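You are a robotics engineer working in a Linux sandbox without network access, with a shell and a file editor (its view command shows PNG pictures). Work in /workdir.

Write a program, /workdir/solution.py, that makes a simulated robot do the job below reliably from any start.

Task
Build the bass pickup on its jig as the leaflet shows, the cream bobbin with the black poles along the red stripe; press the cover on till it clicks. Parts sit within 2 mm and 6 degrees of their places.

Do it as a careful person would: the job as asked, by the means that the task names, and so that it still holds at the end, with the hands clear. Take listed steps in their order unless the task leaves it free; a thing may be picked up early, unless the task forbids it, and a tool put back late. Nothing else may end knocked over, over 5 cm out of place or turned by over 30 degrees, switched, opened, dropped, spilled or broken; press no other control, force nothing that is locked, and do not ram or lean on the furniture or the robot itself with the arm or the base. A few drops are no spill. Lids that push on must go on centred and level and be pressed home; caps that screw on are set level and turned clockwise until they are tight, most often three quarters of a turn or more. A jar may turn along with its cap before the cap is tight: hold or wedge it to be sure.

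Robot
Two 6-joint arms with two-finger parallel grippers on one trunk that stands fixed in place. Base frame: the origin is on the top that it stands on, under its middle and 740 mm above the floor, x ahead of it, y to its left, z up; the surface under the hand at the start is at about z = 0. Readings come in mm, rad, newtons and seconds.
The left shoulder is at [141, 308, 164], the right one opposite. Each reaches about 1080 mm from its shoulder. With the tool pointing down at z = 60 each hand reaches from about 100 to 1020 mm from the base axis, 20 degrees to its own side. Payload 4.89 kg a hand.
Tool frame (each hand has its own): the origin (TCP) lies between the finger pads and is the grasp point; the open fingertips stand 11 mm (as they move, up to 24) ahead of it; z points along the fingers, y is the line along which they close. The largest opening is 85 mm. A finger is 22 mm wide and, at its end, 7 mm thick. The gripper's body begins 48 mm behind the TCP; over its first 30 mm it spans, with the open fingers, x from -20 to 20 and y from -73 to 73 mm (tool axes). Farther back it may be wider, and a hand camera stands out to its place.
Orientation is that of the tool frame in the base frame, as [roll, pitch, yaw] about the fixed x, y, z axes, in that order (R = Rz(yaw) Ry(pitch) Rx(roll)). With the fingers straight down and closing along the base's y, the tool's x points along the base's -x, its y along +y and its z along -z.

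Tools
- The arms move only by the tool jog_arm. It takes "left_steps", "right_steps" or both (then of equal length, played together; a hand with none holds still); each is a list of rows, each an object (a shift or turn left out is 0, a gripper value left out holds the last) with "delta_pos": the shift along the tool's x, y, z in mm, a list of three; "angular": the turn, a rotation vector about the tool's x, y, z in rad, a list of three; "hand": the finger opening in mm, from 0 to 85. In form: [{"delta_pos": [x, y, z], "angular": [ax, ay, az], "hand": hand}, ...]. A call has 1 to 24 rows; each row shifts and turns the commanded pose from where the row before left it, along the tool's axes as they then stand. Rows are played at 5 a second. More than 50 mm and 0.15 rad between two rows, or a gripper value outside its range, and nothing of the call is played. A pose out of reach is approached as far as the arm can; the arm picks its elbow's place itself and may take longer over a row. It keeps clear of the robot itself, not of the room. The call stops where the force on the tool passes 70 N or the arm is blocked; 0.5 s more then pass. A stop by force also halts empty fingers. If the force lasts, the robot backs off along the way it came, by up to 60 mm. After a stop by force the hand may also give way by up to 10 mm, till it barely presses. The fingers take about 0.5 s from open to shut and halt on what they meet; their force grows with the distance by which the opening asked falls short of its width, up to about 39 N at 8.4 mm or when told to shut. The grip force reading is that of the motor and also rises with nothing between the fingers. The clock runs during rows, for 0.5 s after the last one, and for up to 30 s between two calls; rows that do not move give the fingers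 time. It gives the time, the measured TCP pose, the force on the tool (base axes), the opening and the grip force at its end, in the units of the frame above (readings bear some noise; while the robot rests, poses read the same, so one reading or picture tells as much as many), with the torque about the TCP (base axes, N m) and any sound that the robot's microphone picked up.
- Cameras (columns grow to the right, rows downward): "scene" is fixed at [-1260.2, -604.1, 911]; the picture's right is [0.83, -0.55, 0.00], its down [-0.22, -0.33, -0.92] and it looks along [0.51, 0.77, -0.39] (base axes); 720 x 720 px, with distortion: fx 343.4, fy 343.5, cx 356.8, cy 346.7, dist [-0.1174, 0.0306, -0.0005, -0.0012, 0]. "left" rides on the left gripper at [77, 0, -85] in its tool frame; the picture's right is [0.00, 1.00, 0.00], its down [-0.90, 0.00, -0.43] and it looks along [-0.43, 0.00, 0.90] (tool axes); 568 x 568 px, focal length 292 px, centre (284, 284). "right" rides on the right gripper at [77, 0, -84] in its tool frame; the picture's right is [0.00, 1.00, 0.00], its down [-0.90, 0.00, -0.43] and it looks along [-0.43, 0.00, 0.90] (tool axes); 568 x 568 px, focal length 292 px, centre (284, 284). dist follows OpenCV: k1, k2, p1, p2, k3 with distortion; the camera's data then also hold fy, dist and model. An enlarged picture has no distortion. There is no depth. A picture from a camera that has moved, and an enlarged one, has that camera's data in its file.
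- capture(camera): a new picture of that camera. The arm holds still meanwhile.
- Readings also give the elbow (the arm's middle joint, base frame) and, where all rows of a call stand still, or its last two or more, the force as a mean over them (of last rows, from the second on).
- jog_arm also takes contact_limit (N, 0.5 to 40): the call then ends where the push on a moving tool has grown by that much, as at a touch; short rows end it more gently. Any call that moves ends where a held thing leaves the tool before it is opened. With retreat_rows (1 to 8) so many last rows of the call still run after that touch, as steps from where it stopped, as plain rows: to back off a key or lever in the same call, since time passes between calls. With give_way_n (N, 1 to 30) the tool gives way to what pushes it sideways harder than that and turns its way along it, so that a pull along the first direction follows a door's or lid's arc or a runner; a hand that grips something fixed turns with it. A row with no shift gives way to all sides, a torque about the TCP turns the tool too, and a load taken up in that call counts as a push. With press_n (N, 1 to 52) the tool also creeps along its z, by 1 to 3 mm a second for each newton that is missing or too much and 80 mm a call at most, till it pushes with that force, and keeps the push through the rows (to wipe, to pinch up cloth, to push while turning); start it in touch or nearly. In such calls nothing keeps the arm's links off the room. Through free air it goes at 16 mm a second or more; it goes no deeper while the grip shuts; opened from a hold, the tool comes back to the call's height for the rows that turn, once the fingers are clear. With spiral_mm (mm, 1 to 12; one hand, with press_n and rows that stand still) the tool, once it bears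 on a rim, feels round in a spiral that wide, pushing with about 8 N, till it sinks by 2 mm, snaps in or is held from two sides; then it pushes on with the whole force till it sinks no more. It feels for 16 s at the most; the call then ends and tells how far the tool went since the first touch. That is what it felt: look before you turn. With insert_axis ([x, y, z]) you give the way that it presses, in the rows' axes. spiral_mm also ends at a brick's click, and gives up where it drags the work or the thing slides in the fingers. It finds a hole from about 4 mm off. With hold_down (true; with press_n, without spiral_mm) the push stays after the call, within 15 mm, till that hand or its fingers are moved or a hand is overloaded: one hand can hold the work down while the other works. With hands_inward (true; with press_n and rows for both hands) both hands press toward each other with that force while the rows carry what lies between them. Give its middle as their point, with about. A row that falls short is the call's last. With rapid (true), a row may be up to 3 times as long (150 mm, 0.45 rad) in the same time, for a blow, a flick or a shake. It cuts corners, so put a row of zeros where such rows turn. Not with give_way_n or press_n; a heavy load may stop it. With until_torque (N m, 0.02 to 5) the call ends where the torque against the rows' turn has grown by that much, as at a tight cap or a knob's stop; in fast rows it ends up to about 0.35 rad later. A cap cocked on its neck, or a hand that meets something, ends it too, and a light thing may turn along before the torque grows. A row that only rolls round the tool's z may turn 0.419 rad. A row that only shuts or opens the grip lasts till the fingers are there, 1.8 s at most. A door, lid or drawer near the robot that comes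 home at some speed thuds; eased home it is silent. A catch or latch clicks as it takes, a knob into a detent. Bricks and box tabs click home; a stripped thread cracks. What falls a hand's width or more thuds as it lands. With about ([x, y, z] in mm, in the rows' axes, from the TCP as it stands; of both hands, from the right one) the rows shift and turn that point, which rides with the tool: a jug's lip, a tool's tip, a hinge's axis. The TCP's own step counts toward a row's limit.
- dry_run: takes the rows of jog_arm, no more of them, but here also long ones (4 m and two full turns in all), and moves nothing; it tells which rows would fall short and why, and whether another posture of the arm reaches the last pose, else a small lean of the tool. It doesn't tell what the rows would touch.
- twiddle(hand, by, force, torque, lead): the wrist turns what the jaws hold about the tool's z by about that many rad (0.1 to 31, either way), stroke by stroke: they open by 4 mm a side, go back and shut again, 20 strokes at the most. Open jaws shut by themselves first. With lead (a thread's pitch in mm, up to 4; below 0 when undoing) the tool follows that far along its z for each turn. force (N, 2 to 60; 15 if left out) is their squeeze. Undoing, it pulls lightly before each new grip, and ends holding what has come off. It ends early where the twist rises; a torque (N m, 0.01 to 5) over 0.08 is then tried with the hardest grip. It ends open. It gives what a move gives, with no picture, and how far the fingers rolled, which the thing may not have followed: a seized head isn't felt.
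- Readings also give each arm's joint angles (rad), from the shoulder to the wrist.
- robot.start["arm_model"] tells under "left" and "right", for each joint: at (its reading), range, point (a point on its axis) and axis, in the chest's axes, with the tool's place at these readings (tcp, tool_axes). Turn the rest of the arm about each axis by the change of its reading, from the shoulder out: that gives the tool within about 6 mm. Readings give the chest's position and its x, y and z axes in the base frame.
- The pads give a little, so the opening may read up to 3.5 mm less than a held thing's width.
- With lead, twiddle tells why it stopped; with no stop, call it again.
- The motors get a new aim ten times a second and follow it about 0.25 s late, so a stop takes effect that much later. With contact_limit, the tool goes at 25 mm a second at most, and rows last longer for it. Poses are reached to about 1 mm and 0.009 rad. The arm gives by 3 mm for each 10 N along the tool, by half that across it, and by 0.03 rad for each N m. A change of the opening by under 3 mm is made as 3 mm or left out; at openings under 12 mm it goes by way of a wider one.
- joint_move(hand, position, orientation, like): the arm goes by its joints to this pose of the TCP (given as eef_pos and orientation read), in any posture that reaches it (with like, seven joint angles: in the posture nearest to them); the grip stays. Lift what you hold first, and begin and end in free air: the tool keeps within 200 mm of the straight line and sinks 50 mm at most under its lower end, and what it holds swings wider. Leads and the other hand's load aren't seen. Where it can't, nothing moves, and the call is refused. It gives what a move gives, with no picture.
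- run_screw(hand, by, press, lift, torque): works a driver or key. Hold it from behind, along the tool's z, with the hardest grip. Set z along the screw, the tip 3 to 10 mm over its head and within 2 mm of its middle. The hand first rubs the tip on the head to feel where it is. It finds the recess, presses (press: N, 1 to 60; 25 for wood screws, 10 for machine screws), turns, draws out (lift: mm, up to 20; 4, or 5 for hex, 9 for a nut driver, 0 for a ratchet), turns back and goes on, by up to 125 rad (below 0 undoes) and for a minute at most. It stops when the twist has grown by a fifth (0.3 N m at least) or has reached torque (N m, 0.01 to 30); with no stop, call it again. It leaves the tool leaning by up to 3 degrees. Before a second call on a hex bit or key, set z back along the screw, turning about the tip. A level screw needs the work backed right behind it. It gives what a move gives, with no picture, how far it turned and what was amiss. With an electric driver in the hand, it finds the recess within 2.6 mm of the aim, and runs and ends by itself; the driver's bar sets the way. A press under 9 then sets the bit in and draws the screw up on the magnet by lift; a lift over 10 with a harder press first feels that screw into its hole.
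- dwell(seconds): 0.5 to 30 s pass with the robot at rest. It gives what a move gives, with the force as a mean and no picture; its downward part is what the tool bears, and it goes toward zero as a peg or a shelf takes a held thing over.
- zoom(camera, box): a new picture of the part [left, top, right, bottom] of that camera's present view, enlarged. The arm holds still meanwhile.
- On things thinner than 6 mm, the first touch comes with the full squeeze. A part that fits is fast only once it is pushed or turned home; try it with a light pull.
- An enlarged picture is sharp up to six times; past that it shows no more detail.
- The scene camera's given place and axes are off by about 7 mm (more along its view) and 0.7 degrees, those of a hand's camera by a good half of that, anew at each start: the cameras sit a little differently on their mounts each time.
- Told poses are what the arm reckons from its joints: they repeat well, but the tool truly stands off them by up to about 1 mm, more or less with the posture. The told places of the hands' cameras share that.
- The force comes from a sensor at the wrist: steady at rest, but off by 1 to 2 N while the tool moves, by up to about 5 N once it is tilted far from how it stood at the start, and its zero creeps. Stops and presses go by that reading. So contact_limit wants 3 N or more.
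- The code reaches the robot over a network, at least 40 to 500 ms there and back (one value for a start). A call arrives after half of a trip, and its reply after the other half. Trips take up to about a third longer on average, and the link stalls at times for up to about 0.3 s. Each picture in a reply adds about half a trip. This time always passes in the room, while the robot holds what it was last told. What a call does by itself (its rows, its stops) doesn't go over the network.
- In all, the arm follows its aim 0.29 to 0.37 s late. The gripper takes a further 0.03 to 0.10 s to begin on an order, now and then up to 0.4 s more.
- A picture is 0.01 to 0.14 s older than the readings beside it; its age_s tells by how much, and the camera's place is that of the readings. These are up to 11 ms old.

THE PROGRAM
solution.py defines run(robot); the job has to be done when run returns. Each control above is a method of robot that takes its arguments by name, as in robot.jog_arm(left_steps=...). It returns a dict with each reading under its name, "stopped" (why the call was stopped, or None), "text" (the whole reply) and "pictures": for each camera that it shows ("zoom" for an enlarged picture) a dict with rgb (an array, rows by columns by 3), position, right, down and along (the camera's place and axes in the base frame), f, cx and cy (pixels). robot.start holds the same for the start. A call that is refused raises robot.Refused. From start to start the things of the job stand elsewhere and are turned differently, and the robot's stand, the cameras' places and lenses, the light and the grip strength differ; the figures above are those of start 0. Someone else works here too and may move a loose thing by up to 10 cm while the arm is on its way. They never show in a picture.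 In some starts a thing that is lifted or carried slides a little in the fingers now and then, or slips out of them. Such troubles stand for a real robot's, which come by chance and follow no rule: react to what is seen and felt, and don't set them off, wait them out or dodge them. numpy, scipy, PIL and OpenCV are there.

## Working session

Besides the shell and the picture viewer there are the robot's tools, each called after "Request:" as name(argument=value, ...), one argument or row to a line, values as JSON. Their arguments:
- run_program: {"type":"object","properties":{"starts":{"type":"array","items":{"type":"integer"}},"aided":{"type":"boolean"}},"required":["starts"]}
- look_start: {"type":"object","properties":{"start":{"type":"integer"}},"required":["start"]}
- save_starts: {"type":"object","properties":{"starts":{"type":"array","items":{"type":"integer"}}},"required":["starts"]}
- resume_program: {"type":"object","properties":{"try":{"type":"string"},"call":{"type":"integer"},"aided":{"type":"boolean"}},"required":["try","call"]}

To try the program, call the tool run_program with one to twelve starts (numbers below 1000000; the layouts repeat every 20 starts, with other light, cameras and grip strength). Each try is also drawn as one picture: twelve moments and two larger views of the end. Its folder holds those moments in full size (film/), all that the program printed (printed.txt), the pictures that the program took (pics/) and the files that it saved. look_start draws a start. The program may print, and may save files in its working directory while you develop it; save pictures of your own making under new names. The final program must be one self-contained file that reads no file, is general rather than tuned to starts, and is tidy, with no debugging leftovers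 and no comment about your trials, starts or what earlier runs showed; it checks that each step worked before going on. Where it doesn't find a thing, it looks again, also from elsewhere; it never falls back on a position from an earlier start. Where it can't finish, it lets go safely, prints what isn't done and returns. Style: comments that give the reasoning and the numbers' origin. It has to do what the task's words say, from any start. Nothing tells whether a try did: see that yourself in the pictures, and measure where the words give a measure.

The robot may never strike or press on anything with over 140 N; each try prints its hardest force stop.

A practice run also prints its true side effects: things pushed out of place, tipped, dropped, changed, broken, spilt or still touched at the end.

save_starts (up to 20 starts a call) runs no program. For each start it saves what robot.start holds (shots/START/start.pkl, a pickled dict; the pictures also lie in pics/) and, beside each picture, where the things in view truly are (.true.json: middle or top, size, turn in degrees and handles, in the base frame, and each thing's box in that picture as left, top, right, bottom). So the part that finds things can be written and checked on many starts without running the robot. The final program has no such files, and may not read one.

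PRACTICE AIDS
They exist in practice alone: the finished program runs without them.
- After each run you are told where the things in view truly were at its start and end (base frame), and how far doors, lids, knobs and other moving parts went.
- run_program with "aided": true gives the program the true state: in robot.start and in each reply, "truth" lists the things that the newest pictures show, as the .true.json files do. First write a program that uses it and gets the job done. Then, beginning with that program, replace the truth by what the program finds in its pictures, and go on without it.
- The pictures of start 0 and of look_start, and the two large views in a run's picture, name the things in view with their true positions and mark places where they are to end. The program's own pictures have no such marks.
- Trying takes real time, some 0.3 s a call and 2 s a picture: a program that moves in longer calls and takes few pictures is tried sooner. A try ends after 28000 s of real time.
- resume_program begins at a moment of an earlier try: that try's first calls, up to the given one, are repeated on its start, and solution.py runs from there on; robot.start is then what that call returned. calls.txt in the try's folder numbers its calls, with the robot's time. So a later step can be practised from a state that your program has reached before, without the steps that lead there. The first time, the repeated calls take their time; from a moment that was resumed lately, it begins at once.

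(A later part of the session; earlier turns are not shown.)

```bash
cd /workdir && cat src/e_arm.py src/f_grasps.py src/f_hold.py
```

```text
# -------------------------------------------------------------------- arms

TOOL_AXES = np.diag([-1.0, 1.0, -1.0])      # the robot's tool frame in the upright hand frame
SHOULDER_OFFSET = 135.0                     # the arm's plane passes its base this far aside


class Unfinished(Exception):
    """The job cannot be carried on."""


class Setback(Exception):
    """Something is not as expected, and the step has to be begun again."""


class Arm:
    """One arm with its gripper and camera."""

    def __init__(self, robot, side):
        self.robot, self.side = robot, side
        self.sign = 1 if side == 'left' else -1
        self.base = np.array(robot.start['arm_model'][side]['point'][0][:2])
        self.reading = robot.start
        self.sounds = []
        self.bias = np.zeros(3)         # from the tool's readings to the places that the camera gives
        self.correction = np.zeros(6)   # from the camera's told pose to its true one
        # Rows count from the commanded pose, which the robot does not tell, so it is tracked here.
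        self.aim = self.state(self.pose)
        self.lens = robot.start['pictures'][side]
        self.mount = self.pose.inverse() @ told_pose(self.lens)

    @property
    def pose(self):
        R = Rotation.from_euler('xyz', self.reading[self.side + '_orientation']).as_matrix()
        return Pose(self.reading[self.side + '_eef_pos'] + self.bias, R @ TOOL_AXES)

    @property
    def aimed(self):
        return Pose.of(*self.aim)

    @property
    def opening(self):
        return self.reading[self.side + '_opening']

    @property
    def force(self):
        return np.array(self.reading[self.side + '_force'])

    def heading(self, point):
        """The hand's yaw at this point with the last joint in the middle of its range."""
        x, y = point[:2] - self.base
        return math.atan2(y, x) + self.sign * math.asin(min(1.0, SHOULDER_OFFSET / math.hypot(x, y)))

    def boxes(self):
        """Its foot and the shoulder's housing, which swings round with the first joint."""
        frame = Pose.of(*self.base, 0, -self.sign * self.reading[self.side + '_joint angles'][0])
        return [*round_block(frame, 76, 0, 100), Box(frame, (-58, self.sign * 60, 110), (58, -self.sign * 205, 220))]

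    def wrist(self, hand):
        """The middles of the three housings behind the hand; the figures are the arm model's."""
        centre = hand @ [0, 0, 242]
        heading = self.heading(centre)
        left = np.array([-math.sin(heading), math.cos(heading), 0])
        inner = centre - 100 * unit(np.cross(left, hand.R[:, 2]))
        return np.array([centre, inner, inner + self.sign * 127 * left])

    def state(self, pose):
        """[x, y, z, yaw, pitch, roll], with the yaw that the wrist can wind to."""
        yaw, pitch, roll = Rotation.from_matrix(pose.R).as_euler('ZYX')
        middle = self.heading(pose.p)
        return np.array([*pose.p, middle + wrap(yaw - middle), pitch, roll])

    def path(self, goals, step, turn=0.14):
        """Rows that lead through the goals, and the state after each row."""
        rows, states = [], [self.aim]
        for goal in goals:
            start, change = states[-1], self.state(goal) - states[-1]
            count = math.ceil(max(np.linalg.norm(change[:3]) / step, np.abs(change[3:]).sum() / turn, 1))
            for i in range(1, count + 1):
                states.append(start + change * i / count)
                move = Pose.of(*states[-2]).inverse() @ Pose.of(*states[-1])
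                rows.append({'delta_pos': (TOOL_AXES @ move.p).tolist(),
                             'angular': (TOOL_AXES @ Rotation.from_matrix(move.R).as_rotvec()).tolist()})
        return rows, states[1:]

    def reaches(self, *goals):
        rows, _ = self.path(goals, step=300, turn=0.8)
        reply = self.robot.dry_run(**{self.side + '_steps': rows})
        return 'fall short' not in reply['text']

    def play(self, rows, **options):
        self.reading = self.robot.jog_arm(**{self.side + '_steps': rows}, **options)
        self.sounds += [line for line in self.reading['text'].splitlines() if line.startswith('heard')]
        return self.reading['stopped']

    def follow(self, goals, step=45.0, opening=None, **options):
        """Go through the goals in straight lines. Tells whether that was played to its end."""
        rows, states = self.path(goals, step)
        if opening is not None:
            rows[0]['hand'] = float(opening)
        rows += [{}, {}]    # the arm comes to rest, and the force is given as a mean
        for first in range(0, len(rows), 24):
            if self.play(rows[first:first + 24], **options):
                self.aim = self.state(self.pose)
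                return False
        self.aim = states[-1]
        return True

    def move(self, *goals, step=45.0, opening=None):
        """A move through free air."""
        played = self.follow(goals, step, opening)
        off = self.state(self.pose) - self.aim
        print('      move', off[:3], np.degrees(off[3:]), self.reading['stopped'] or '')  #dev
        if not played:
            raise Setback('the %s arm was stopped on its way' % self.side)
        # The joints stop on a grid, up to 1.5 mm and 0.012 rad from the aim. What is common to several
        # moves is an error in the tracked aim, so a part is taken over each time; all of it if it is large.
        self.aim = self.aim + off * (1.0 if np.linalg.norm(off[:3]) > 4 or np.abs(off[3:]).max() > 0.03 else 0.35)

    def feel(self, goal, limit=3.0, step=0.7):
        """Go straight toward a goal until something is touched. Tells whether it was."""
        start, line = self.aim, self.state(goal) - self.aim
        if self.follow([goal], step, contact_limit=limit):
            return False
        self.aim = start + line * ((self.pose.p - start[:3]) @ line[:3]) / (line[:3] @ line[:3])
        return True

    def press(self, force):
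        self.play([{}] * 4, press_n=force)
        self.aim = self.state(self.pose)

    def grip(self, opening):
        self.play([{'hand': float(opening)}])
        return self.opening

    def view_of(self, picture):
        view = View(picture, self.correction)
        view.hand = view.told @ self.mount.inverse()    # steadier than the tool's own reading
        return view.without(finger_boxes(view.hand, self.opening))

    def zoom(self, across, down, share):
        """An enlarged picture; its middle and its size are given as shares of the whole one."""
        size = len(self.lens['rgb'])
        edge = int(size * np.clip(share, 1 / 6, 1))     # past six times there is no more detail
        left, top = (int(np.clip(at * size - edge / 2, 0, size - edge)) for at in (across, down))
        return self.view_of(self.robot.zoom(camera=self.side, box=[left, top, left + edge, top + edge])['pictures']['zoom'])

    def look(self, point=None, width=None):
        """A picture: all of it, or enlarged to so many mm around a point."""
        if point is None:
            return self.view_of(self.robot.capture(camera=self.side)['pictures'][self.side])
        x, y, z = (self.pose @ self.mount).nudged(self.correction).inverse() @ point
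        f, cx, cy = (self.lens[key] / len(self.lens['rgb']) for key in ('f', 'cx', 'cy'))
        # Off the picture's middle a thing is drawn longer.
        return self.zoom(cx + f * x / z, cy + f * y / z, f * width * math.hypot(x, y, z) / z ** 2)


# ------------------------------------------------------------------ grasps

def hand_points(opening):
    """Points all over the gripper, in its frame, and the room that each should have."""
    hand, points, room = Pose.of(), [], []
    # The pads go right down beside things; farther up the model is rougher.
    parts = [(box, (0.7, 2.0, 3.0, 5.0)[i % 4], (3, 5, 10, 14)[i % 4])
             for i, box in enumerate(finger_boxes(hand, opening))]
    parts += [(box, 6.0, 20) for box in (*round_block(hand, 42, 72, 260),         # body and wrist
                                         Box(hand, (-98, -20, 64), (-40, 20, 125)))]    # camera and its stalk
    for box, needed, spacing in parts:
        points.append(box.lattice(np.ceil(2 * box.half / spacing).astype(int) + 1))
        room.append(np.full(len(points[-1]), needed))
    return np.vstack(points), np.concatenate(room)


def has_room(arm, hands, opening, obstacles):
    """Whether the gripper and the wrist are clear of the obstacles at all these poses of the hand."""
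    points, room = hand_points(opening)
    points = np.vstack([np.vstack([hand @ points, arm.wrist(hand)]) for hand in hands])
    room = np.tile(np.append(room, [70.0] * 3), len(hands))
    for box in obstacles:
        low = points[:, 2] - room < box.top
        if (box.distance(points[low]) < room[low]).any():
            return False
    return True


class Grasp:
    """A way to take a thing: the hand's pose in its frame, and how wide to open.
    The cost says how much less it is liked than the plainest one."""

    def __init__(self, tips, width, gap, cost):
        self.hand = tips @ Pose.of(z=fingertip(width))
        self.width, self.opening, self.cost = width, width + 2 * gap, cost


STEEP = math.radians(65)    # at this pitch the gripper's body still clears the ground by 13 mm
TURNS = np.arange(16) * math.pi / 8


def flat_grasps(kind, depth, gap):
    for along in (0, -8, 8, -16, 16, -24, 24):
        for deep in {depth, min(depth, 3.7)}:
            for yaw in (0, math.pi):
                yield Grasp(Pose.of(along, 0, kind.top - deep, yaw), kind.size[1], gap, abs(along) / 4 + 3 * (depth - deep))


def standing_grasps(depth, gap):
    # Near the mast or its own foot the hand has to lean. The pole is then taken
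    # near the pads' lower corner, which leaves as much of it free as upright.
    for lean in (0, 0.26, -0.26, 0.44, -0.44, 0.6, -0.6):
        for yaw in TURNS:
            for deep in (depth, depth - 1.5):
                tips = Pose.of(z=POLE.top - deep + 1.5 * abs(lean), yaw=yaw, pitch=lean) @ Pose.of(x=-6 * np.sign(lean))
                yield Grasp(tips, 2 * POLE_RADIUS, gap, (10 + 10 * abs(lean)) * (lean != 0) + 2 * (depth - deep))


def steep_grasps(pose, gap):
    """A lying pole is taken by one end in the pads' lower corner, with the hand nearly flat.
    A quarter turn later it stands, and its foot is 2.7 mm lower than the other corner."""
    for axis in (pose.R[:, 2], -pose.R[:, 2]):
        level = pose.inverse() @ Pose.of(*pose.p, math.atan2(axis[1], axis[0]))
        corner = level @ Pose.of(POLE.top - 5, 0, 1.1 - POLE_RADIUS, pitch=STEEP)
        yield Grasp(corner @ Pose.of(x=-11), 2 * POLE_RADIUS, gap, 0)


def lying_grasps(pose, gap):
    """From above, across the pole or from end to end: good for carrying it to where there is more room."""
    axis = pose.R[:, 2]
    for quarter in range(4):
        level = pose.inverse() @ Pose.of(*pose.p, math.atan2(axis[1], axis[0]) + quarter * math.pi / 2)
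        for lean in (0, 0.26, -0.26, 0.44, -0.44, 0.6, -0.6):
            if abs(lean) < 0.3 or quarter % 2 == 0:
                tips = level @ Pose.of(z=1.2 - POLE_RADIUS, pitch=lean) @ Pose.of(x=-11 * np.sign(lean))
                yield Grasp(tips, POLE.size[2 * (quarter % 2)], gap, 15 + 4 * (quarter % 2) + 15 * abs(lean))


def grasps_of(thing, pose, depth):
    """All grasps worth trying on a thing at this pose."""
    for gap, tight in ((5.0, 0), (3.0, 2)):
        if thing.kind is not POLE:
            grasps = flat_grasps(thing.kind, depth, gap)
        elif pose.tilt < 0.8:
            grasps = standing_grasps(depth, gap)
        else:
            grasps = [*steep_grasps(pose, gap), *lying_grasps(pose, gap)]
        for grasp in grasps:
            grasp.cost += tight
            yield grasp


class Hold:
    """A thing in the fingers, which have just shut on it."""

    def __init__(self, arm, thing):
        self.arm, self.thing, self.width = arm, thing, arm.opening
        self.inside = arm.pose.inverse() @ thing.pose   # its pose in the hand's frame
        self.inside.p[1] = 0.0                          # the fingers draw it to their middle
        if thing.kind is POLE:
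            # A pole has no front, so its frame is turned to suit the hand.
            x, y, z = self.inside.R[:, 2] * math.copysign(1, self.inside.R[2, 2])
            self.inside.R = (Pose.of(roll=math.pi / 2) if abs(y) > 0.7 else Pose.of(pitch=math.atan2(x, z))).R

    @property
    def pose(self):
        return self.arm.pose @ self.inside

    @property
    def kept(self):
        return abs(self.arm.opening - self.width) < 3

    @property
    def reach(self):
        """How far it hangs below the TCP when the hand is upright."""
        return -min(box.lattice((2, 2, 2))[:, 2].min() for box in self.thing.boxes(self.inside))

    def hand_for(self, pose):
        return pose @ self.inside.inverse()

    def check(self):
        if not self.kept:
            raise Setback('the %s slipped out' % self.thing.kind.name)

    def see(self, view):
        """Renew the thing's pose in the hand. Between flat pads it can slide and nod, but hardly turn otherwise."""
        edges = self.thing.kind.edges
        # A pole is too small to show its distance; that is left to the touch.
        spread = [2, 1, 0.2 if self.thing.kind is POLE else 1, 0.005, 0.04, 0.01]

        def fitted(guess):
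            pose = refine([view], edges, guess, spread, reach=1.5)
            return support(view, edges, pose), pose

        score, pose = fitted(view.hand @ self.inside)
        if score < 0.8:     # it may have slid by more than that reaches
            slid = [view.hand @ Pose(self.inside.p - [0, 0, sink], Pose.of(pitch=nod).R @ self.inside.R)
                    for sink in (0, 2.5) for nod in np.arange(-3, 4) * 0.08]
            rough = sorted((matches(view, edges, guess, 8, cell=0.5)[0] for guess in slid), key=lambda found: -found[0])
            other = max((fitted(guess) for _, guess in rough[:3]), key=lambda found: found[0])
            score, pose = other if other[0] > score + 0.08 else (score, pose)
        print('   held %.2f' % score, six(view.hand.inverse() @ pose), 'was', six(self.inside)[[0, 2, 4]])  #dev
        if score > 0.5:
            self.inside = view.hand.inverse() @ pose
        return score > 0.5

    def felt(self, lower):
        """The touch says that it hangs so much lower than was thought: farther along the line of sight, then."""
        sight = self.inside.p - self.arm.mount.p
        self.inside = self.inside.shifted(sight * lower / -sight[2])
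```

```bash
cd /workdir && cat src/g_job.py
```

```text
# --------------------------------------------------------------------- job

HIGH = 390.0        # a hand at this height clears the leaflet (265) and all else on the table
TRAVEL = 120.0      # and at this one, everything on the board
HOVER = 60.0        # from this far back the hand looks at what it is going to take


class Job:
    def __init__(self, robot):
        self.arms = [Arm(robot, 'left'), Arm(robot, 'right')]
        self.active = None      # one arm works at a time, while the other is parked
        self.hold = None
        self.jig = None
        self.bench = None
        self.loose = []         # the things that lie about, as last seen
        self.built = []         # those that are in the pickup, one for each step done
        self.last_seen = None   # where a thing was before it went missing

    # ---- moving about

    def park(self, arm):
        """Up and out to its own side, where it is out of the other arm's way."""
        place = np.array([430.0, arm.sign * 500.0, HIGH])
        here = arm.aim
        way = [Pose.of(*here[:2], HIGH, here[3]), Pose.of(*place, arm.heading(place))]
        if self.bench and arm is self.active:
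            way = self.route(arm, Pose.of(300, arm.sign * 100, 260), arm.opening) or way[:1]
            way.append(Pose.of(*place, arm.heading(place)))
        arm.move(*way)

    def use(self, arm):
        if self.active is not arm:
            if self.active is not None:
                self.park(self.active)
            self.active = arm
            arm.move(Pose.of(300, arm.sign * 100, HIGH))
        return arm

    def obstacles(self, but=None):
        things = [thing for thing in self.loose + self.built if thing is not but]
        return ([self.bench.table, self.bench.board] + self.bench.fixtures
                + [box for thing in things for box in thing.boxes()]
                + [box for arm in self.arms for box in arm.boxes()])

    def route(self, arm, goal, opening, height=TRAVEL):
        """Goals that lead up, across at this height and down, clear of everything and within
        reach, or None. The hand turns at the first of four places that has room for it."""
        up, over = (Pose([*pose.p[:2], max(pose.p[2], height)], pose.R) for pose in (arm.aimed, goal))
        hub = np.array([max(self.jig.p[0], 280), self.jig.p[1], max(up.p[2], over.p[2])])
        obstacles = self.obstacles()
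        for way in ([], [Pose(up.p, over.R)], [Pose(over.p, up.R)], [Pose(hub, up.R), Pose(hub, over.R)]):
            goals = [up, *way, over, goal]
            hands = [Pose.of(*state) for state in arm.path(goals, step=30, turn=0.3)[1][1:]]
            if has_room(arm, hands, opening, obstacles) and arm.reaches(*goals):
                return goals
        return None

    def go(self, arm, goal, opening):
        """Take an empty hand to a pose. False if there is no way."""
        way = self.route(self.use(arm), goal, opening)
        if way:
            arm.move(*way, opening=opening)
        return bool(way)

    def carry(self, pose):
        """Take the held thing to a pose, just over all that stands about. False if there is no way."""
        hold = self.hold
        tallest = max([JIG_TOP + PIN_HEIGHT] + [box.top for thing in self.built + self.loose for box in thing.boxes()])
        way = self.route(hold.arm, hold.hand_for(pose), hold.width, tallest + 12 + max(hold.reach, 28))
        if way:
            hold.arm.move(*way, step=30)
            hold.check()
        return bool(way)

    # ---- setting up

    def set_up(self):
        for arm in self.arms:
            self.park(arm)
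        for arm in self.arms:
            for _ in range(3):
                if self.spot_jig(self.use(arm)) and self.calibrate(arm):
                    break
            else:
                raise Unfinished('the %s camera could not be calibrated on the jig' % arm.side)
            self.search([(arm, station) for station in self.survey(arm)])
        self.search(self.stations())

    def spot_jig(self, arm):
        """Find the jig from high up, wherever it is."""
        for x, y in ((300, arm.sign * 100), (380, 0), (300, -arm.sign * 150), (300, arm.sign * 250)):
            arm.move(Pose([*arm.aim[:2], HIGH], arm.aimed.R), Pose.of(x, y, HIGH))
            pose = find_jig(arm.look())
            if pose:
                self.move_jig(pose)
                return True
        return False

    def move_jig(self, pose):
        pose = Pose.of(*pose.p[:2], JIG_TOP, pose.yaw)
        for thing in self.built:
            thing.pose = pose @ self.jig.inverse() @ thing.pose
        self.jig = pose
        if self.bench:
            self.bench.put_jig(pose)

    def calibrate(self, arm):
        """Learn how the camera sits on the hand, and how high the fingertips really are."""
        # Places over the jig (x, y, z, yaw). Turning about the stripe shows the camera's
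        # offset, the two heights its slant, and the steps along the stripe its roll.
        stations = ((70, -10, 130, math.pi / 2), (-70, -10, 130, math.pi / 2), (0, -15, 70, 0),
                    (0, -5, 70, math.pi / 2), (0, -15, 70, math.pi))
        views, hands = [], []
        for station in stations:
            arm.move(self.jig @ Pose.of(*station))
            views.append(arm.look(self.jig @ [0, STRIPE_Y, 0], 165))
            hands.append(arm.pose)
        found = calibrate(views)
        if found is None:
            return False
        arm.correction = found[0]
        self.move_jig(found[1])
        self.bench = self.bench or Bench(self.jig)
        # Touch the jig's top with the fingertips.
        over = self.jig @ Pose.of(z=fingertip(12) + 4, yaw=math.pi)
        arm.move(over, opening=12)
        touched = arm.feel(over.shifted([0, 0, -8]))
        lift = JIG_TOP + fingertip(12) - arm.pose.p[2]
        arm.move(Pose.of(*arm.aim[:2], TRAVEL, arm.aim[3]))
        if not touched:
            return False
        # camera = hand + mount turned with the hand + a fixed shift
        system = np.vstack([np.hstack([hand.R, np.eye(3)[:, :2]]) for hand in hands])
        gaps = np.concatenate([view.told.p - hand.p for view, hand in zip(views, hands)])
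        arm.bias = np.append(np.linalg.lstsq(system, gaps, rcond=None)[0][3:], lift)
        arm.aim[:3] += arm.bias
        mounts = [hand.shifted(arm.bias).inverse() @ view.told for view, hand in zip(views, hands)]
        arm.mount = Pose(np.mean([mount.p for mount in mounts], axis=0),
                         Rotation.from_matrix([mount.R for mount in mounts]).mean().as_matrix())
        arm.jig = self.jig  #dev
        return True

    # ---- knowing where things are

    def lacks(self, kind):
        """Whether fewer loose things of a kind are known than are still needed, colour by colour."""
        needed = [step.light for step in STEPS[len(self.built):] if step.kind is kind]
        known = [thing.light for thing in self.loose if thing.kind is kind]
        short = sum(max(0, needed.count(light) - known.count(light)) for light in set(needed))
        return short > (known.count(None) if kind is POLE else 0)

    def is_new(self, place):
        return all(box.distance(place) > 3 for thing in self.loose + self.built for box in thing.boxes())

    def scan_flat(self, arm, wide, kind):
        known = [box for thing in self.loose + self.built if thing.kind is not POLE for box in thing.boxes()]
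        for score, pose in flat_candidates(wide.without(known + [self.bench.leaflet]), kind):
            if score > 0.35 and self.lacks(kind):
                view = arm.look(pose.p, 150)
                share, pose = find_flat(view, self.bench, kind, pose, 8, 0.07)
                print('  ', kind.name, '%.2f %.2f' % (score, share), six(pose))  #dev
                if share > 0.6 and self.is_new(pose @ [0, 0, kind.top]):
                    self.loose.append(Thing(kind, pose, view))

    def scan_poles(self, arm):
        # Bare fixtures are hidden, as their holes look like poles, unless one may have fallen on them.
        hidden = [box for box in self.obstacles()[2:] if box is not self.bench.jig or self.last_seen is None]
        candidates, tried = [], []
        for side in (0.29, 0.71):   # the half of the picture that the fingers leave free, in two pieces
            candidates += pole_candidates(arm.zoom(side, 0.29, 0.58).without(hidden, 2.0), self.bench)
        for score, place in sorted(candidates, key=lambda found: -found[0])[:16]:
            if self.lacks(POLE) and all(np.linalg.norm(place - old) > 15 for old in tried):
                tried.append(place)
                view = arm.look(place, 60).without(hidden)
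                sure, pose = find_pole(view, self.bench, place, 8)
                print('   pole %.2f %.2f' % (score, sure), six(pose), side_shade(view, pose))  #dev
                if sure > 0.4 and self.is_new(pose.p):
                    self.loose.append(Thing(POLE, pose, view))

    def survey(self, arm):
        """Places from which an arm sees the whole board, its own side of it, and the ground by the mast."""
        x, y = self.jig.p[:2]
        return [Pose.of(x + 60, y, HIGH), Pose.of(x + 60, y + arm.sign * 150, 260),
                Pose.of(215, arm.sign * 180, 260, pitch=0.44)]

    def stations(self):
        """(arm, place) to look from: around where a thing was last, then closely all over the table."""
        def looking_at(x, y, yaw):
            arm = self.active if self.active.sign * y > -200 else self.arms[int(y < 0)]
            # Near the mast the hand keeps back and leans, so that the camera looks in.
            if x < 200:
                return arm, Pose.of(230, y, 190, yaw / 4, 0.44)
            return arm, Pose.of(x, y, 190, yaw) @ Pose.of(x=30)

        if self.last_seen is not None:
            for yaw in (0, math.pi / 2, -math.pi / 2):
                yield looking_at(*self.last_seen[:2], yaw)
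        for arm in sorted(self.arms, key=lambda arm: arm is not self.active):
            for y in (0, 160, 320) if arm is self.active else (160, 320):
                for x in (self.jig.p[0] + 100, self.jig.p[0] - 40, 100):
                    yield looking_at(x, arm.sign * y, -arm.sign * 0.6)
            for station in self.survey(arm):
                yield arm, station

    def search(self, stations):
        """Look from one place after another, as long as something is lacking."""
        for arm, station in stations:
            kinds = [kind for kind in (LID, BASEPLATE, COIL, POLE) if self.lacks(kind)]
            if not kinds:
                break
            if not self.go(arm, station, 0):
                print('no way to', arm.side, six(station))  #dev
                continue
            print('scan', arm.side, six(station), [kind.name for kind in kinds])  #dev
            TAG[0] = 'scan'  #dev
            wide = arm.look() if kinds != [POLE] else None
            for kind in kinds:
                if kind is not POLE:
                    self.scan_flat(arm, wide, kind)
                elif station.p[2] < HIGH:   # from up there a pole is too small
                    self.scan_poles(arm)

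    def forget(self, thing):
        self.last_seen = thing.pose.p
        self.loose.remove(thing)

    def see_again(self, arm, thing):
        """Renew a loose thing's pose from where the hand is."""
        TAG[0] = 'again'  #dev
        if thing.kind is POLE:
            view = arm.look(thing.pose.p, 70).without(
                [box for other in self.loose + self.built if other is not thing for box in other.boxes()], 0.0)
            score, pose = find_pole(view, self.bench, thing.pose.p, 15, thing.sight)
        else:
            view = arm.look(thing.pose @ [0, 0, 8], 140)
            score, pose = find_flat(view, self.bench, thing.kind, thing.pose, 12, 0.14)
        print('   again', thing.kind.name, '%.2f' % score, six(pose), 'by', (pose.p - thing.pose.p), side_shade(view, pose) if thing.kind is POLE else '')  #dev
        if score < (0.4 if thing.kind is POLE else 0.6):
            self.forget(thing)
            raise Setback('the %s is no longer where it was' % thing.kind.name)
        if thing.lying and pose.R[:, 2] @ thing.pose.R[:, 2] < 0:
            pose = pose @ Pose.of(roll=math.pi)
        thing.pose = pose
        thing.note_colour(view)
        return view

    def see_jig(self, view):
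        """Follow the jig, and with it all that is built. False if it is not near its last place."""
        view = in_red(view.without([box for thing in self.built for box in thing.boxes()], 0.5))
        pose = refine([view], STRIPE_EDGES, self.jig, LEVEL, reach=3.0)
        seen = support(view, STRIPE_EDGES, pose, least=0.1) > 0.6
        print('   jig', six(pose)[[0, 1, 3]], '%.2f' % support(view, STRIPE_EDGES, pose, least=0.1))  #dev
        if seen:
            self.move_jig(pose)
        return seen

    def see_built(self, view, thing):
        """Renew the pose of a flat part of the pickup, if it shows. Gives the share of its edges that do."""
        later = self.built[self.built.index(thing) + 1:]
        view = view.without([box for other in later for box in other.boxes()], 0.5)
        pose = refine([view], thing.kind.edges, thing.pose, 0.3 * LEVEL, reach=1.0)
        share = support(view, thing.kind.edges, pose, least=0.2)
        print('   built', thing.kind.name, '%.2f' % share, six(self.jig.inverse() @ pose)[[0, 1, 3]])  #dev
        if share > 0.6:
            thing.pose = Pose.of(*pose.p[:2], thing.pose.p[2], pose.yaw)
        return share

    def seat(self, step):
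        hosts = [self.built[index].pose for index in step.hosts] or [self.jig]
        yaw = self.jig.yaw + np.mean([wrap(host.yaw - self.jig.yaw) for host in hosts])
        return Pose.of(*np.mean([host.p for host in hosts], axis=0), yaw) @ step.place

    # ---- picking up and setting aside

    def feasible(self, arm, grasp, pose, obstacles):
        hand = pose @ grasp.hand
        return (has_room(arm, [hand @ Pose.of(z=z) for z in (0, 25, HOVER)], grasp.opening, obstacles)
                and has_room(arm, [hand], grasp.width, obstacles))

    def plan_grasp(self, thing, depth):
        """The best (arm, grasp) that has room and is within reach."""
        options = []
        for grasp in grasps_of(thing, thing.pose, depth):
            hand = thing.pose @ grasp.hand
            for arm in self.arms:
                wound = abs(wrap(hand.yaw - arm.heading(hand.p)))
                across = max(0, -arm.sign * hand.p[1] - 150) / 25
                if wound < 2.8:
                    options.append((grasp.cost + 0.3 * wound + across + 4 * (arm is not self.active), arm, grasp))
        obstacles = self.obstacles(but=thing)
        for _, arm, grasp in sorted(options, key=lambda option: option[0]):
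            hand = thing.pose @ grasp.hand
            if self.feasible(arm, grasp, thing.pose, obstacles) and arm.reaches(
                    Pose([*hand.p[:2], TRAVEL + 50], hand.R), hand @ Pose.of(z=HOVER), hand):
                if self.go(arm, hand @ Pose.of(z=HOVER), grasp.opening):
                    print('grasp', arm.side, six(hand), grasp.cost)  #dev
                    return arm, grasp
        raise Setback('there is no room to take the %s' % thing.kind.name)

    def pick(self, thing, step):
        for _ in range(3):
            before = thing.pose
            arm, grasp = self.plan_grasp(thing, step.depth)
            self.see_again(arm, thing)
            change = before.inverse() @ thing.pose
            if np.linalg.norm(change.p) < 6 and change.tilt < 0.3 and self.feasible(
                    arm, grasp, thing.pose, self.obstacles(but=thing)):
                break
        else:
            raise Setback('the %s does not stay put' % thing.kind.name)
        arm.move(thing.pose @ grasp.hand @ Pose.of(z=22))
        before = thing.pose
        view = self.see_again(arm, thing)
        if (before.inverse() @ thing.pose).tilt > 0.3 or thing.light not in (step.light, None):
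            raise Setback('the %s is not as it looked from afar' % thing.kind.name)
        hand = thing.pose @ grasp.hand
        if thing.kind is COIL:
            thing.pose = thing.pose @ Pose.of(yaw=math.pi * (copper_end(view, thing.pose) > 0))
        arm.move(hand @ Pose.of(z=14))
        # A touch on the way down means that something is under a finger; in the last 2 mm it is the ground.
        if arm.feel(hand, limit=4, step=3) and (hand.inverse() @ arm.pose).p[2] > 2:
            self.forget(thing)
            raise Setback('something is in the way of the fingers')
        error = (hand.inverse() @ arm.pose).p[2]
        if abs(error) > 0.6:
            arm.follow([arm.aimed @ Pose.of(z=-error)])
        print('   at grasp', six(hand.inverse() @ arm.pose), arm.force)  #dev
        self.forget(thing)
        if abs(arm.grip(0) - grasp.width) > 2.5:
            arm.grip(grasp.opening)
            raise Setback('the fingers missed the %s' % thing.kind.name)
        self.hold = Hold(arm, thing)
        # Straight up at first, since the hand may be nearly flat; then back the way it came.
        arm.move(hand.shifted([0, 0, 6]), (hand @ Pose.of(z=25)).shifted([0, 0, 6]), step=15)
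        self.hold.check()

    def free_places(self, radius):
        """Places on level ground with nothing within the radius, the nearest to the jig and the hand first."""
        places = [self.bench.frame @ [x, y, 0] for x in range(-330, 331, 30) for y in range(-180, 151, 30)]
        obstacles = self.obstacles()[2:]
        for place in sorted(places, key=lambda at: np.linalg.norm(at - self.jig.p) + np.linalg.norm(at - self.active.pose.p)):
            place[2] = self.bench.ground(place)
            if (place[0] > 170 and min(box.distance(place + [0, 0, 5]) for box in obstacles) > radius
                    and abs(self.bench.board.distance(place * [1, 1, 0] - [0, 0, 20])) > min(radius, 19.9)):
                yield place

    def set_aside(self):
        """Put the held thing down where there is room to take it in a better way: a pole on its foot
        if the hand can turn it so, or else lying where a steep grasp has room."""
        hold = self.hold
        arm, thing = hold.arm, hold.thing
        lying = thing.kind is POLE and hold.inside.tilt > 0.7
        attitude = Pose([0, 0, POLE_RADIUS], hold.inside.R) if lying else Pose.of(z=POLE.top * (thing.kind is POLE))
        obstacles = self.obstacles()
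        for place in self.free_places(25 if thing.kind is POLE else 70):
            poses = [Pose.of(*place, yaw) @ attitude for yaw in TURNS]
            for pose in sorted(poses, key=lambda pose: abs(wrap(hold.hand_for(pose).yaw - arm.aim[3]))):
                hand = hold.hand_for(pose)
                if not has_room(arm, [hand.shifted([0, 0, 2]), hand @ Pose.of(z=40)], hold.width + 8, obstacles):
                    continue
                if lying and not any(self.feasible(arm, grasp, pose, obstacles) and arm.reaches(pose @ grasp.hand)
                                     for grasp in steep_grasps(pose, 5.0)):
                    continue
                if arm.reaches(hand) and self.carry(pose.shifted([0, 0, 10])):
                    print('aside', six(pose), six(hand))  #dev
                    arm.feel(hand.shifted([0, 0, -4]))
                    hold.check()
                    self.let_go(25)
                    thing.pose, thing.sight = pose, None
                    self.loose.append(thing)
                    return
        raise Unfinished('there is no free place for the %s' % thing.kind.name)

    def let_go(self, rise):
        arm, width, self.hold = self.hold.arm, self.hold.width, None
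        arm.grip(width + 8)
        arm.move(arm.aimed.shifted([0, 0, 2]) @ Pose.of(z=rise), step=15)

    # ---- putting in

    def see_both(self, step):
        """The held part and its seat, in one picture where possible, so that the camera's errors cancel."""
        hold = self.hold
        arm, thing = hold.arm, hold.thing
        TAG[0] = 'held'  #dev
        view = whole = arm.look(self.jig @ [0, 0, 12], 165)
        if thing.kind is POLE:
            view = arm.look(hold.pose @ [0, 0, -POLE.top], 65)
        if not hold.see(view):
            return False
        held = thing.boxes(view.hand @ hold.inside)
        if not self.see_jig(whole.without(held)):
            if not (self.spot_jig(arm) and self.carry(hold.pose)):
                raise Unfinished('the jig is not in sight')
            return False
        for index in step.hosts:
            self.see_built(view.without(held), self.built[index])
        return True

    def aim_at(self, step):
        """The held part's pose on its seat. Of the two ways round, bobbins lie as in the leaflet, with
        the winding showing at the left end; the other parts go the way that winds the wrist less."""
        hold, seat = self.hold, self.seat(step)
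        ways = [seat] if step.kind is COIL else [seat, seat @ Pose.of(yaw=math.pi)]
        return min(ways, key=lambda way: abs(wrap(hold.hand_for(way).yaw - hold.arm.heading(seat.p))))

    def lower(self, step, shift):
        """One try to bring the held part past its rim. Tells whether it is in."""
        hold, seat = self.hold, self.aim_at(step).shifted(shift)
        arm = hold.arm

        def hand(height, x=0.0, y=0.0):
            return hold.hand_for(seat.shifted([x, y, height]))

        def height():
            return hold.pose.p[2] - seat.p[2]

        # It cannot go lower than its seat, nor than where the fingertips land on something.
        bottom = max(0.0, JIG_TOP + step.under + fingertip(hold.width) - hand(0).p[2])
        rim, before = step.entry, arm.force[2]
        blocked = arm.feel(hand(rim + 1))
        if not blocked and step.kind is not POLE:
            # The play is about 0.5 mm, as much as the arm's own error. So the part is rubbed round twice
            # while it sinks 1.5 mm, which makes 4 N on a rim: more would turn it in the fingers.
            arm.follow([hand(rim + 0.3 - 1.8 * i / 16, 0.7 * math.cos(i * math.pi / 4), 0.7 * math.sin(i * math.pi / 4))
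                        for i in range(17)] + [hand(rim - 1.5)])
            blocked = arm.force[2] - before > 2.5 and height() > rim - 1
            print('   rubbed', six(seat.inverse() @ hold.pose)[:3], arm.force, blocked)  #dev
        # A chamfer stops it only for a moment, so it is pushed again as long as that gains something.
        last = rim + 0.2
        while not blocked and arm.feel(hand(bottom - 1.2), limit=4) and height() > bottom + 1.2:
            print('   stop', six(seat.inverse() @ hold.pose)[:3], arm.force)  #dev
            blocked, last = height() > last - 0.4, height()
        hold.check()
        print('   lowered', six(seat.inverse() @ hold.pose)[:3], arm.force, 'bottom %.1f' % bottom, blocked)  #dev
        if height() < rim - 1.5:
            return True
        if step.kind is POLE and abs(height() - rim) > 0.8:
            hold.felt(height() - rim)
        arm.move(arm.aimed.shifted([0, 0, 4]), step=3)
        return False

    def insert(self, step):
        """Bring the held part into its seat. False if it will not go."""
        hold = self.hold
        if not self.carry(self.aim_at(step).shifted([0, 0, step.entry + 12])):
            return False
        if not self.see_both(step):
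            return False
        for attempt in range(7):
            hold.arm.move(hold.hand_for(self.aim_at(step).shifted([0, 0, step.entry + 3.5])), step=10)
            hold.check()
            if not self.see_both(step):
                return False
            # From the third try on it aims a little aside, each time another way.
            shift = (attempt > 1) * 0.6 * np.array([math.cos(2.4 * attempt), math.sin(2.4 * attempt), 0])
            hold.arm.move(hold.hand_for(self.aim_at(step).shifted(shift + [0, 0, step.entry + 3])))
            if self.lower(step, shift):
                return True
        return False

    def press_home(self, arm, step):
        """Press the middle of a part that was let go. Gives how much its top then stands too high."""
        # Shut fingers fit between the poles; on the cover they bear on both its sides, outside of them.
        opening = 38 if step.kind is LID else 0
        seat = self.seat(step)
        yaw = seat.yaw + math.pi * round(wrap(arm.aim[3] - seat.yaw) / math.pi)
        home = Pose.of(*seat.p[:2], seat.p[2] + step.kind.top + fingertip(opening), yaw)
        arm.move(home.shifted([0, 0, step.entry + 5]), opening=opening)
        arm.feel(home.shifted([0, 0, -3]), step=1.5)
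        print('   touch %.1f' % (arm.pose.p[2] - home.p[2]))  #dev
        if step.kind is LID:
            # Push fits take up to 30 N.
            for force in (36, 50):
                if not arm.sounds:
                    arm.press(force)
                    print('   press %.1f' % (arm.pose.p[2] - home.p[2]), arm.force, arm.opening, arm.sounds)  #dev
        elif arm.pose.p[2] > home.p[2] + 1:
            arm.press(8)
        proud = arm.pose.p[2] - home.p[2]
        arm.move(home.shifted([0, 0, 30]), step=15)
        return proud

    def confirm(self, arm, step, thing):
        """Count a part as built if it feels and looks so."""
        proud = self.press_home(arm, step)
        thing.pose = self.seat(step)
        self.built.append(thing)
        TAG[0] = 'set'  #dev
        arm.grip(60)
        view = arm.look(self.jig @ [0, 0, 12], 165)
        self.see_jig(view)
        shown = [self.see_built(view, part) for part in (self.built[1:3] if step.kind is POLE else [thing])]
        print('   proud %.1f' % proud, shown, arm.sounds)  #dev
        if abs(proud) < 1.5 and (step.kind is POLE or shown[0] > 0.5) and (step.kind is not LID or arm.sounds):
            return
        self.built.pop()
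        self.last_seen = thing.pose.p
        raise Setback('the %s is not in its seat' % step.name)

    # ---- the job

    def choose(self, step):
        for again in (False, True):
            if again:   # what is known may be out of date
                self.loose = [thing for thing in self.loose if thing.kind is not step.kind]
                self.search(self.stations())
            things = [thing for thing in self.loose if thing.kind is step.kind and thing.light in (step.light, None)]
            if things:
                return min(things, key=lambda thing: (thing.failures, thing.light is None,
                                                      np.linalg.norm(thing.pose.p - self.active.pose.p)))
        raise Unfinished('no %s can be found' % step.name)

    def do(self, step):
        thing = self.choose(step)
        thing.failures += 1
        for _ in range(5):
            self.pick(thing, step)
            arm = self.hold.arm
            arm.sounds.clear()
            if self.hold.inside.tilt < 0.2 and self.insert(step):
                self.let_go(step.entry + 5)
                return self.confirm(arm, step, thing)
            self.set_aside()
        raise Setback('the %s will not go in' % step.name)

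    def recover(self):
        """Get the hand empty and away, and find what has gone missing."""
        arm = self.active
        if self.hold and self.hold.kept:
            arm.move(arm.aimed @ Pose.of(z=15))
            self.set_aside()
        elif self.hold:
            self.last_seen, self.hold = self.hold.pose.p, None
        arm.move(arm.aimed @ Pose.of(z=40))
        self.search(self.stations())

    def build(self):
        self.set_up()
        setbacks = 0
        while len(self.built) < len(STEPS):
            step = STEPS[len(self.built)]
            print('STEP', len(self.built), step.name, self.active.reading['clock'])  #dev
            try:
                if setbacks:
                    self.recover()
                self.do(step)
                setbacks = 0
            except Setback as trouble:
                print('%s; trying again' % trouble)
                setbacks += 1
                if setbacks > 8:
                    raise Unfinished(trouble)

    def clear_away(self):
        """Put down what is still held, and take the hand away."""
        if self.hold and self.hold.kept:
            self.set_aside()
        if self.active:
            self.park(self.active)


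def run(robot):
    robot = Spy(robot)  #dev
    job = Job(robot)
    for work in (job.build, job.clear_away):
        try:
            work()
        except (Unfinished, Setback, robot.Refused) as trouble:
            print('Stopped: %s' % trouble)
    info(job)  #dev
    left = [step.name for step in STEPS[len(job.built):]]
    print('Not done: ' + ', '.join(left) if left else 'The pickup is built.')
```

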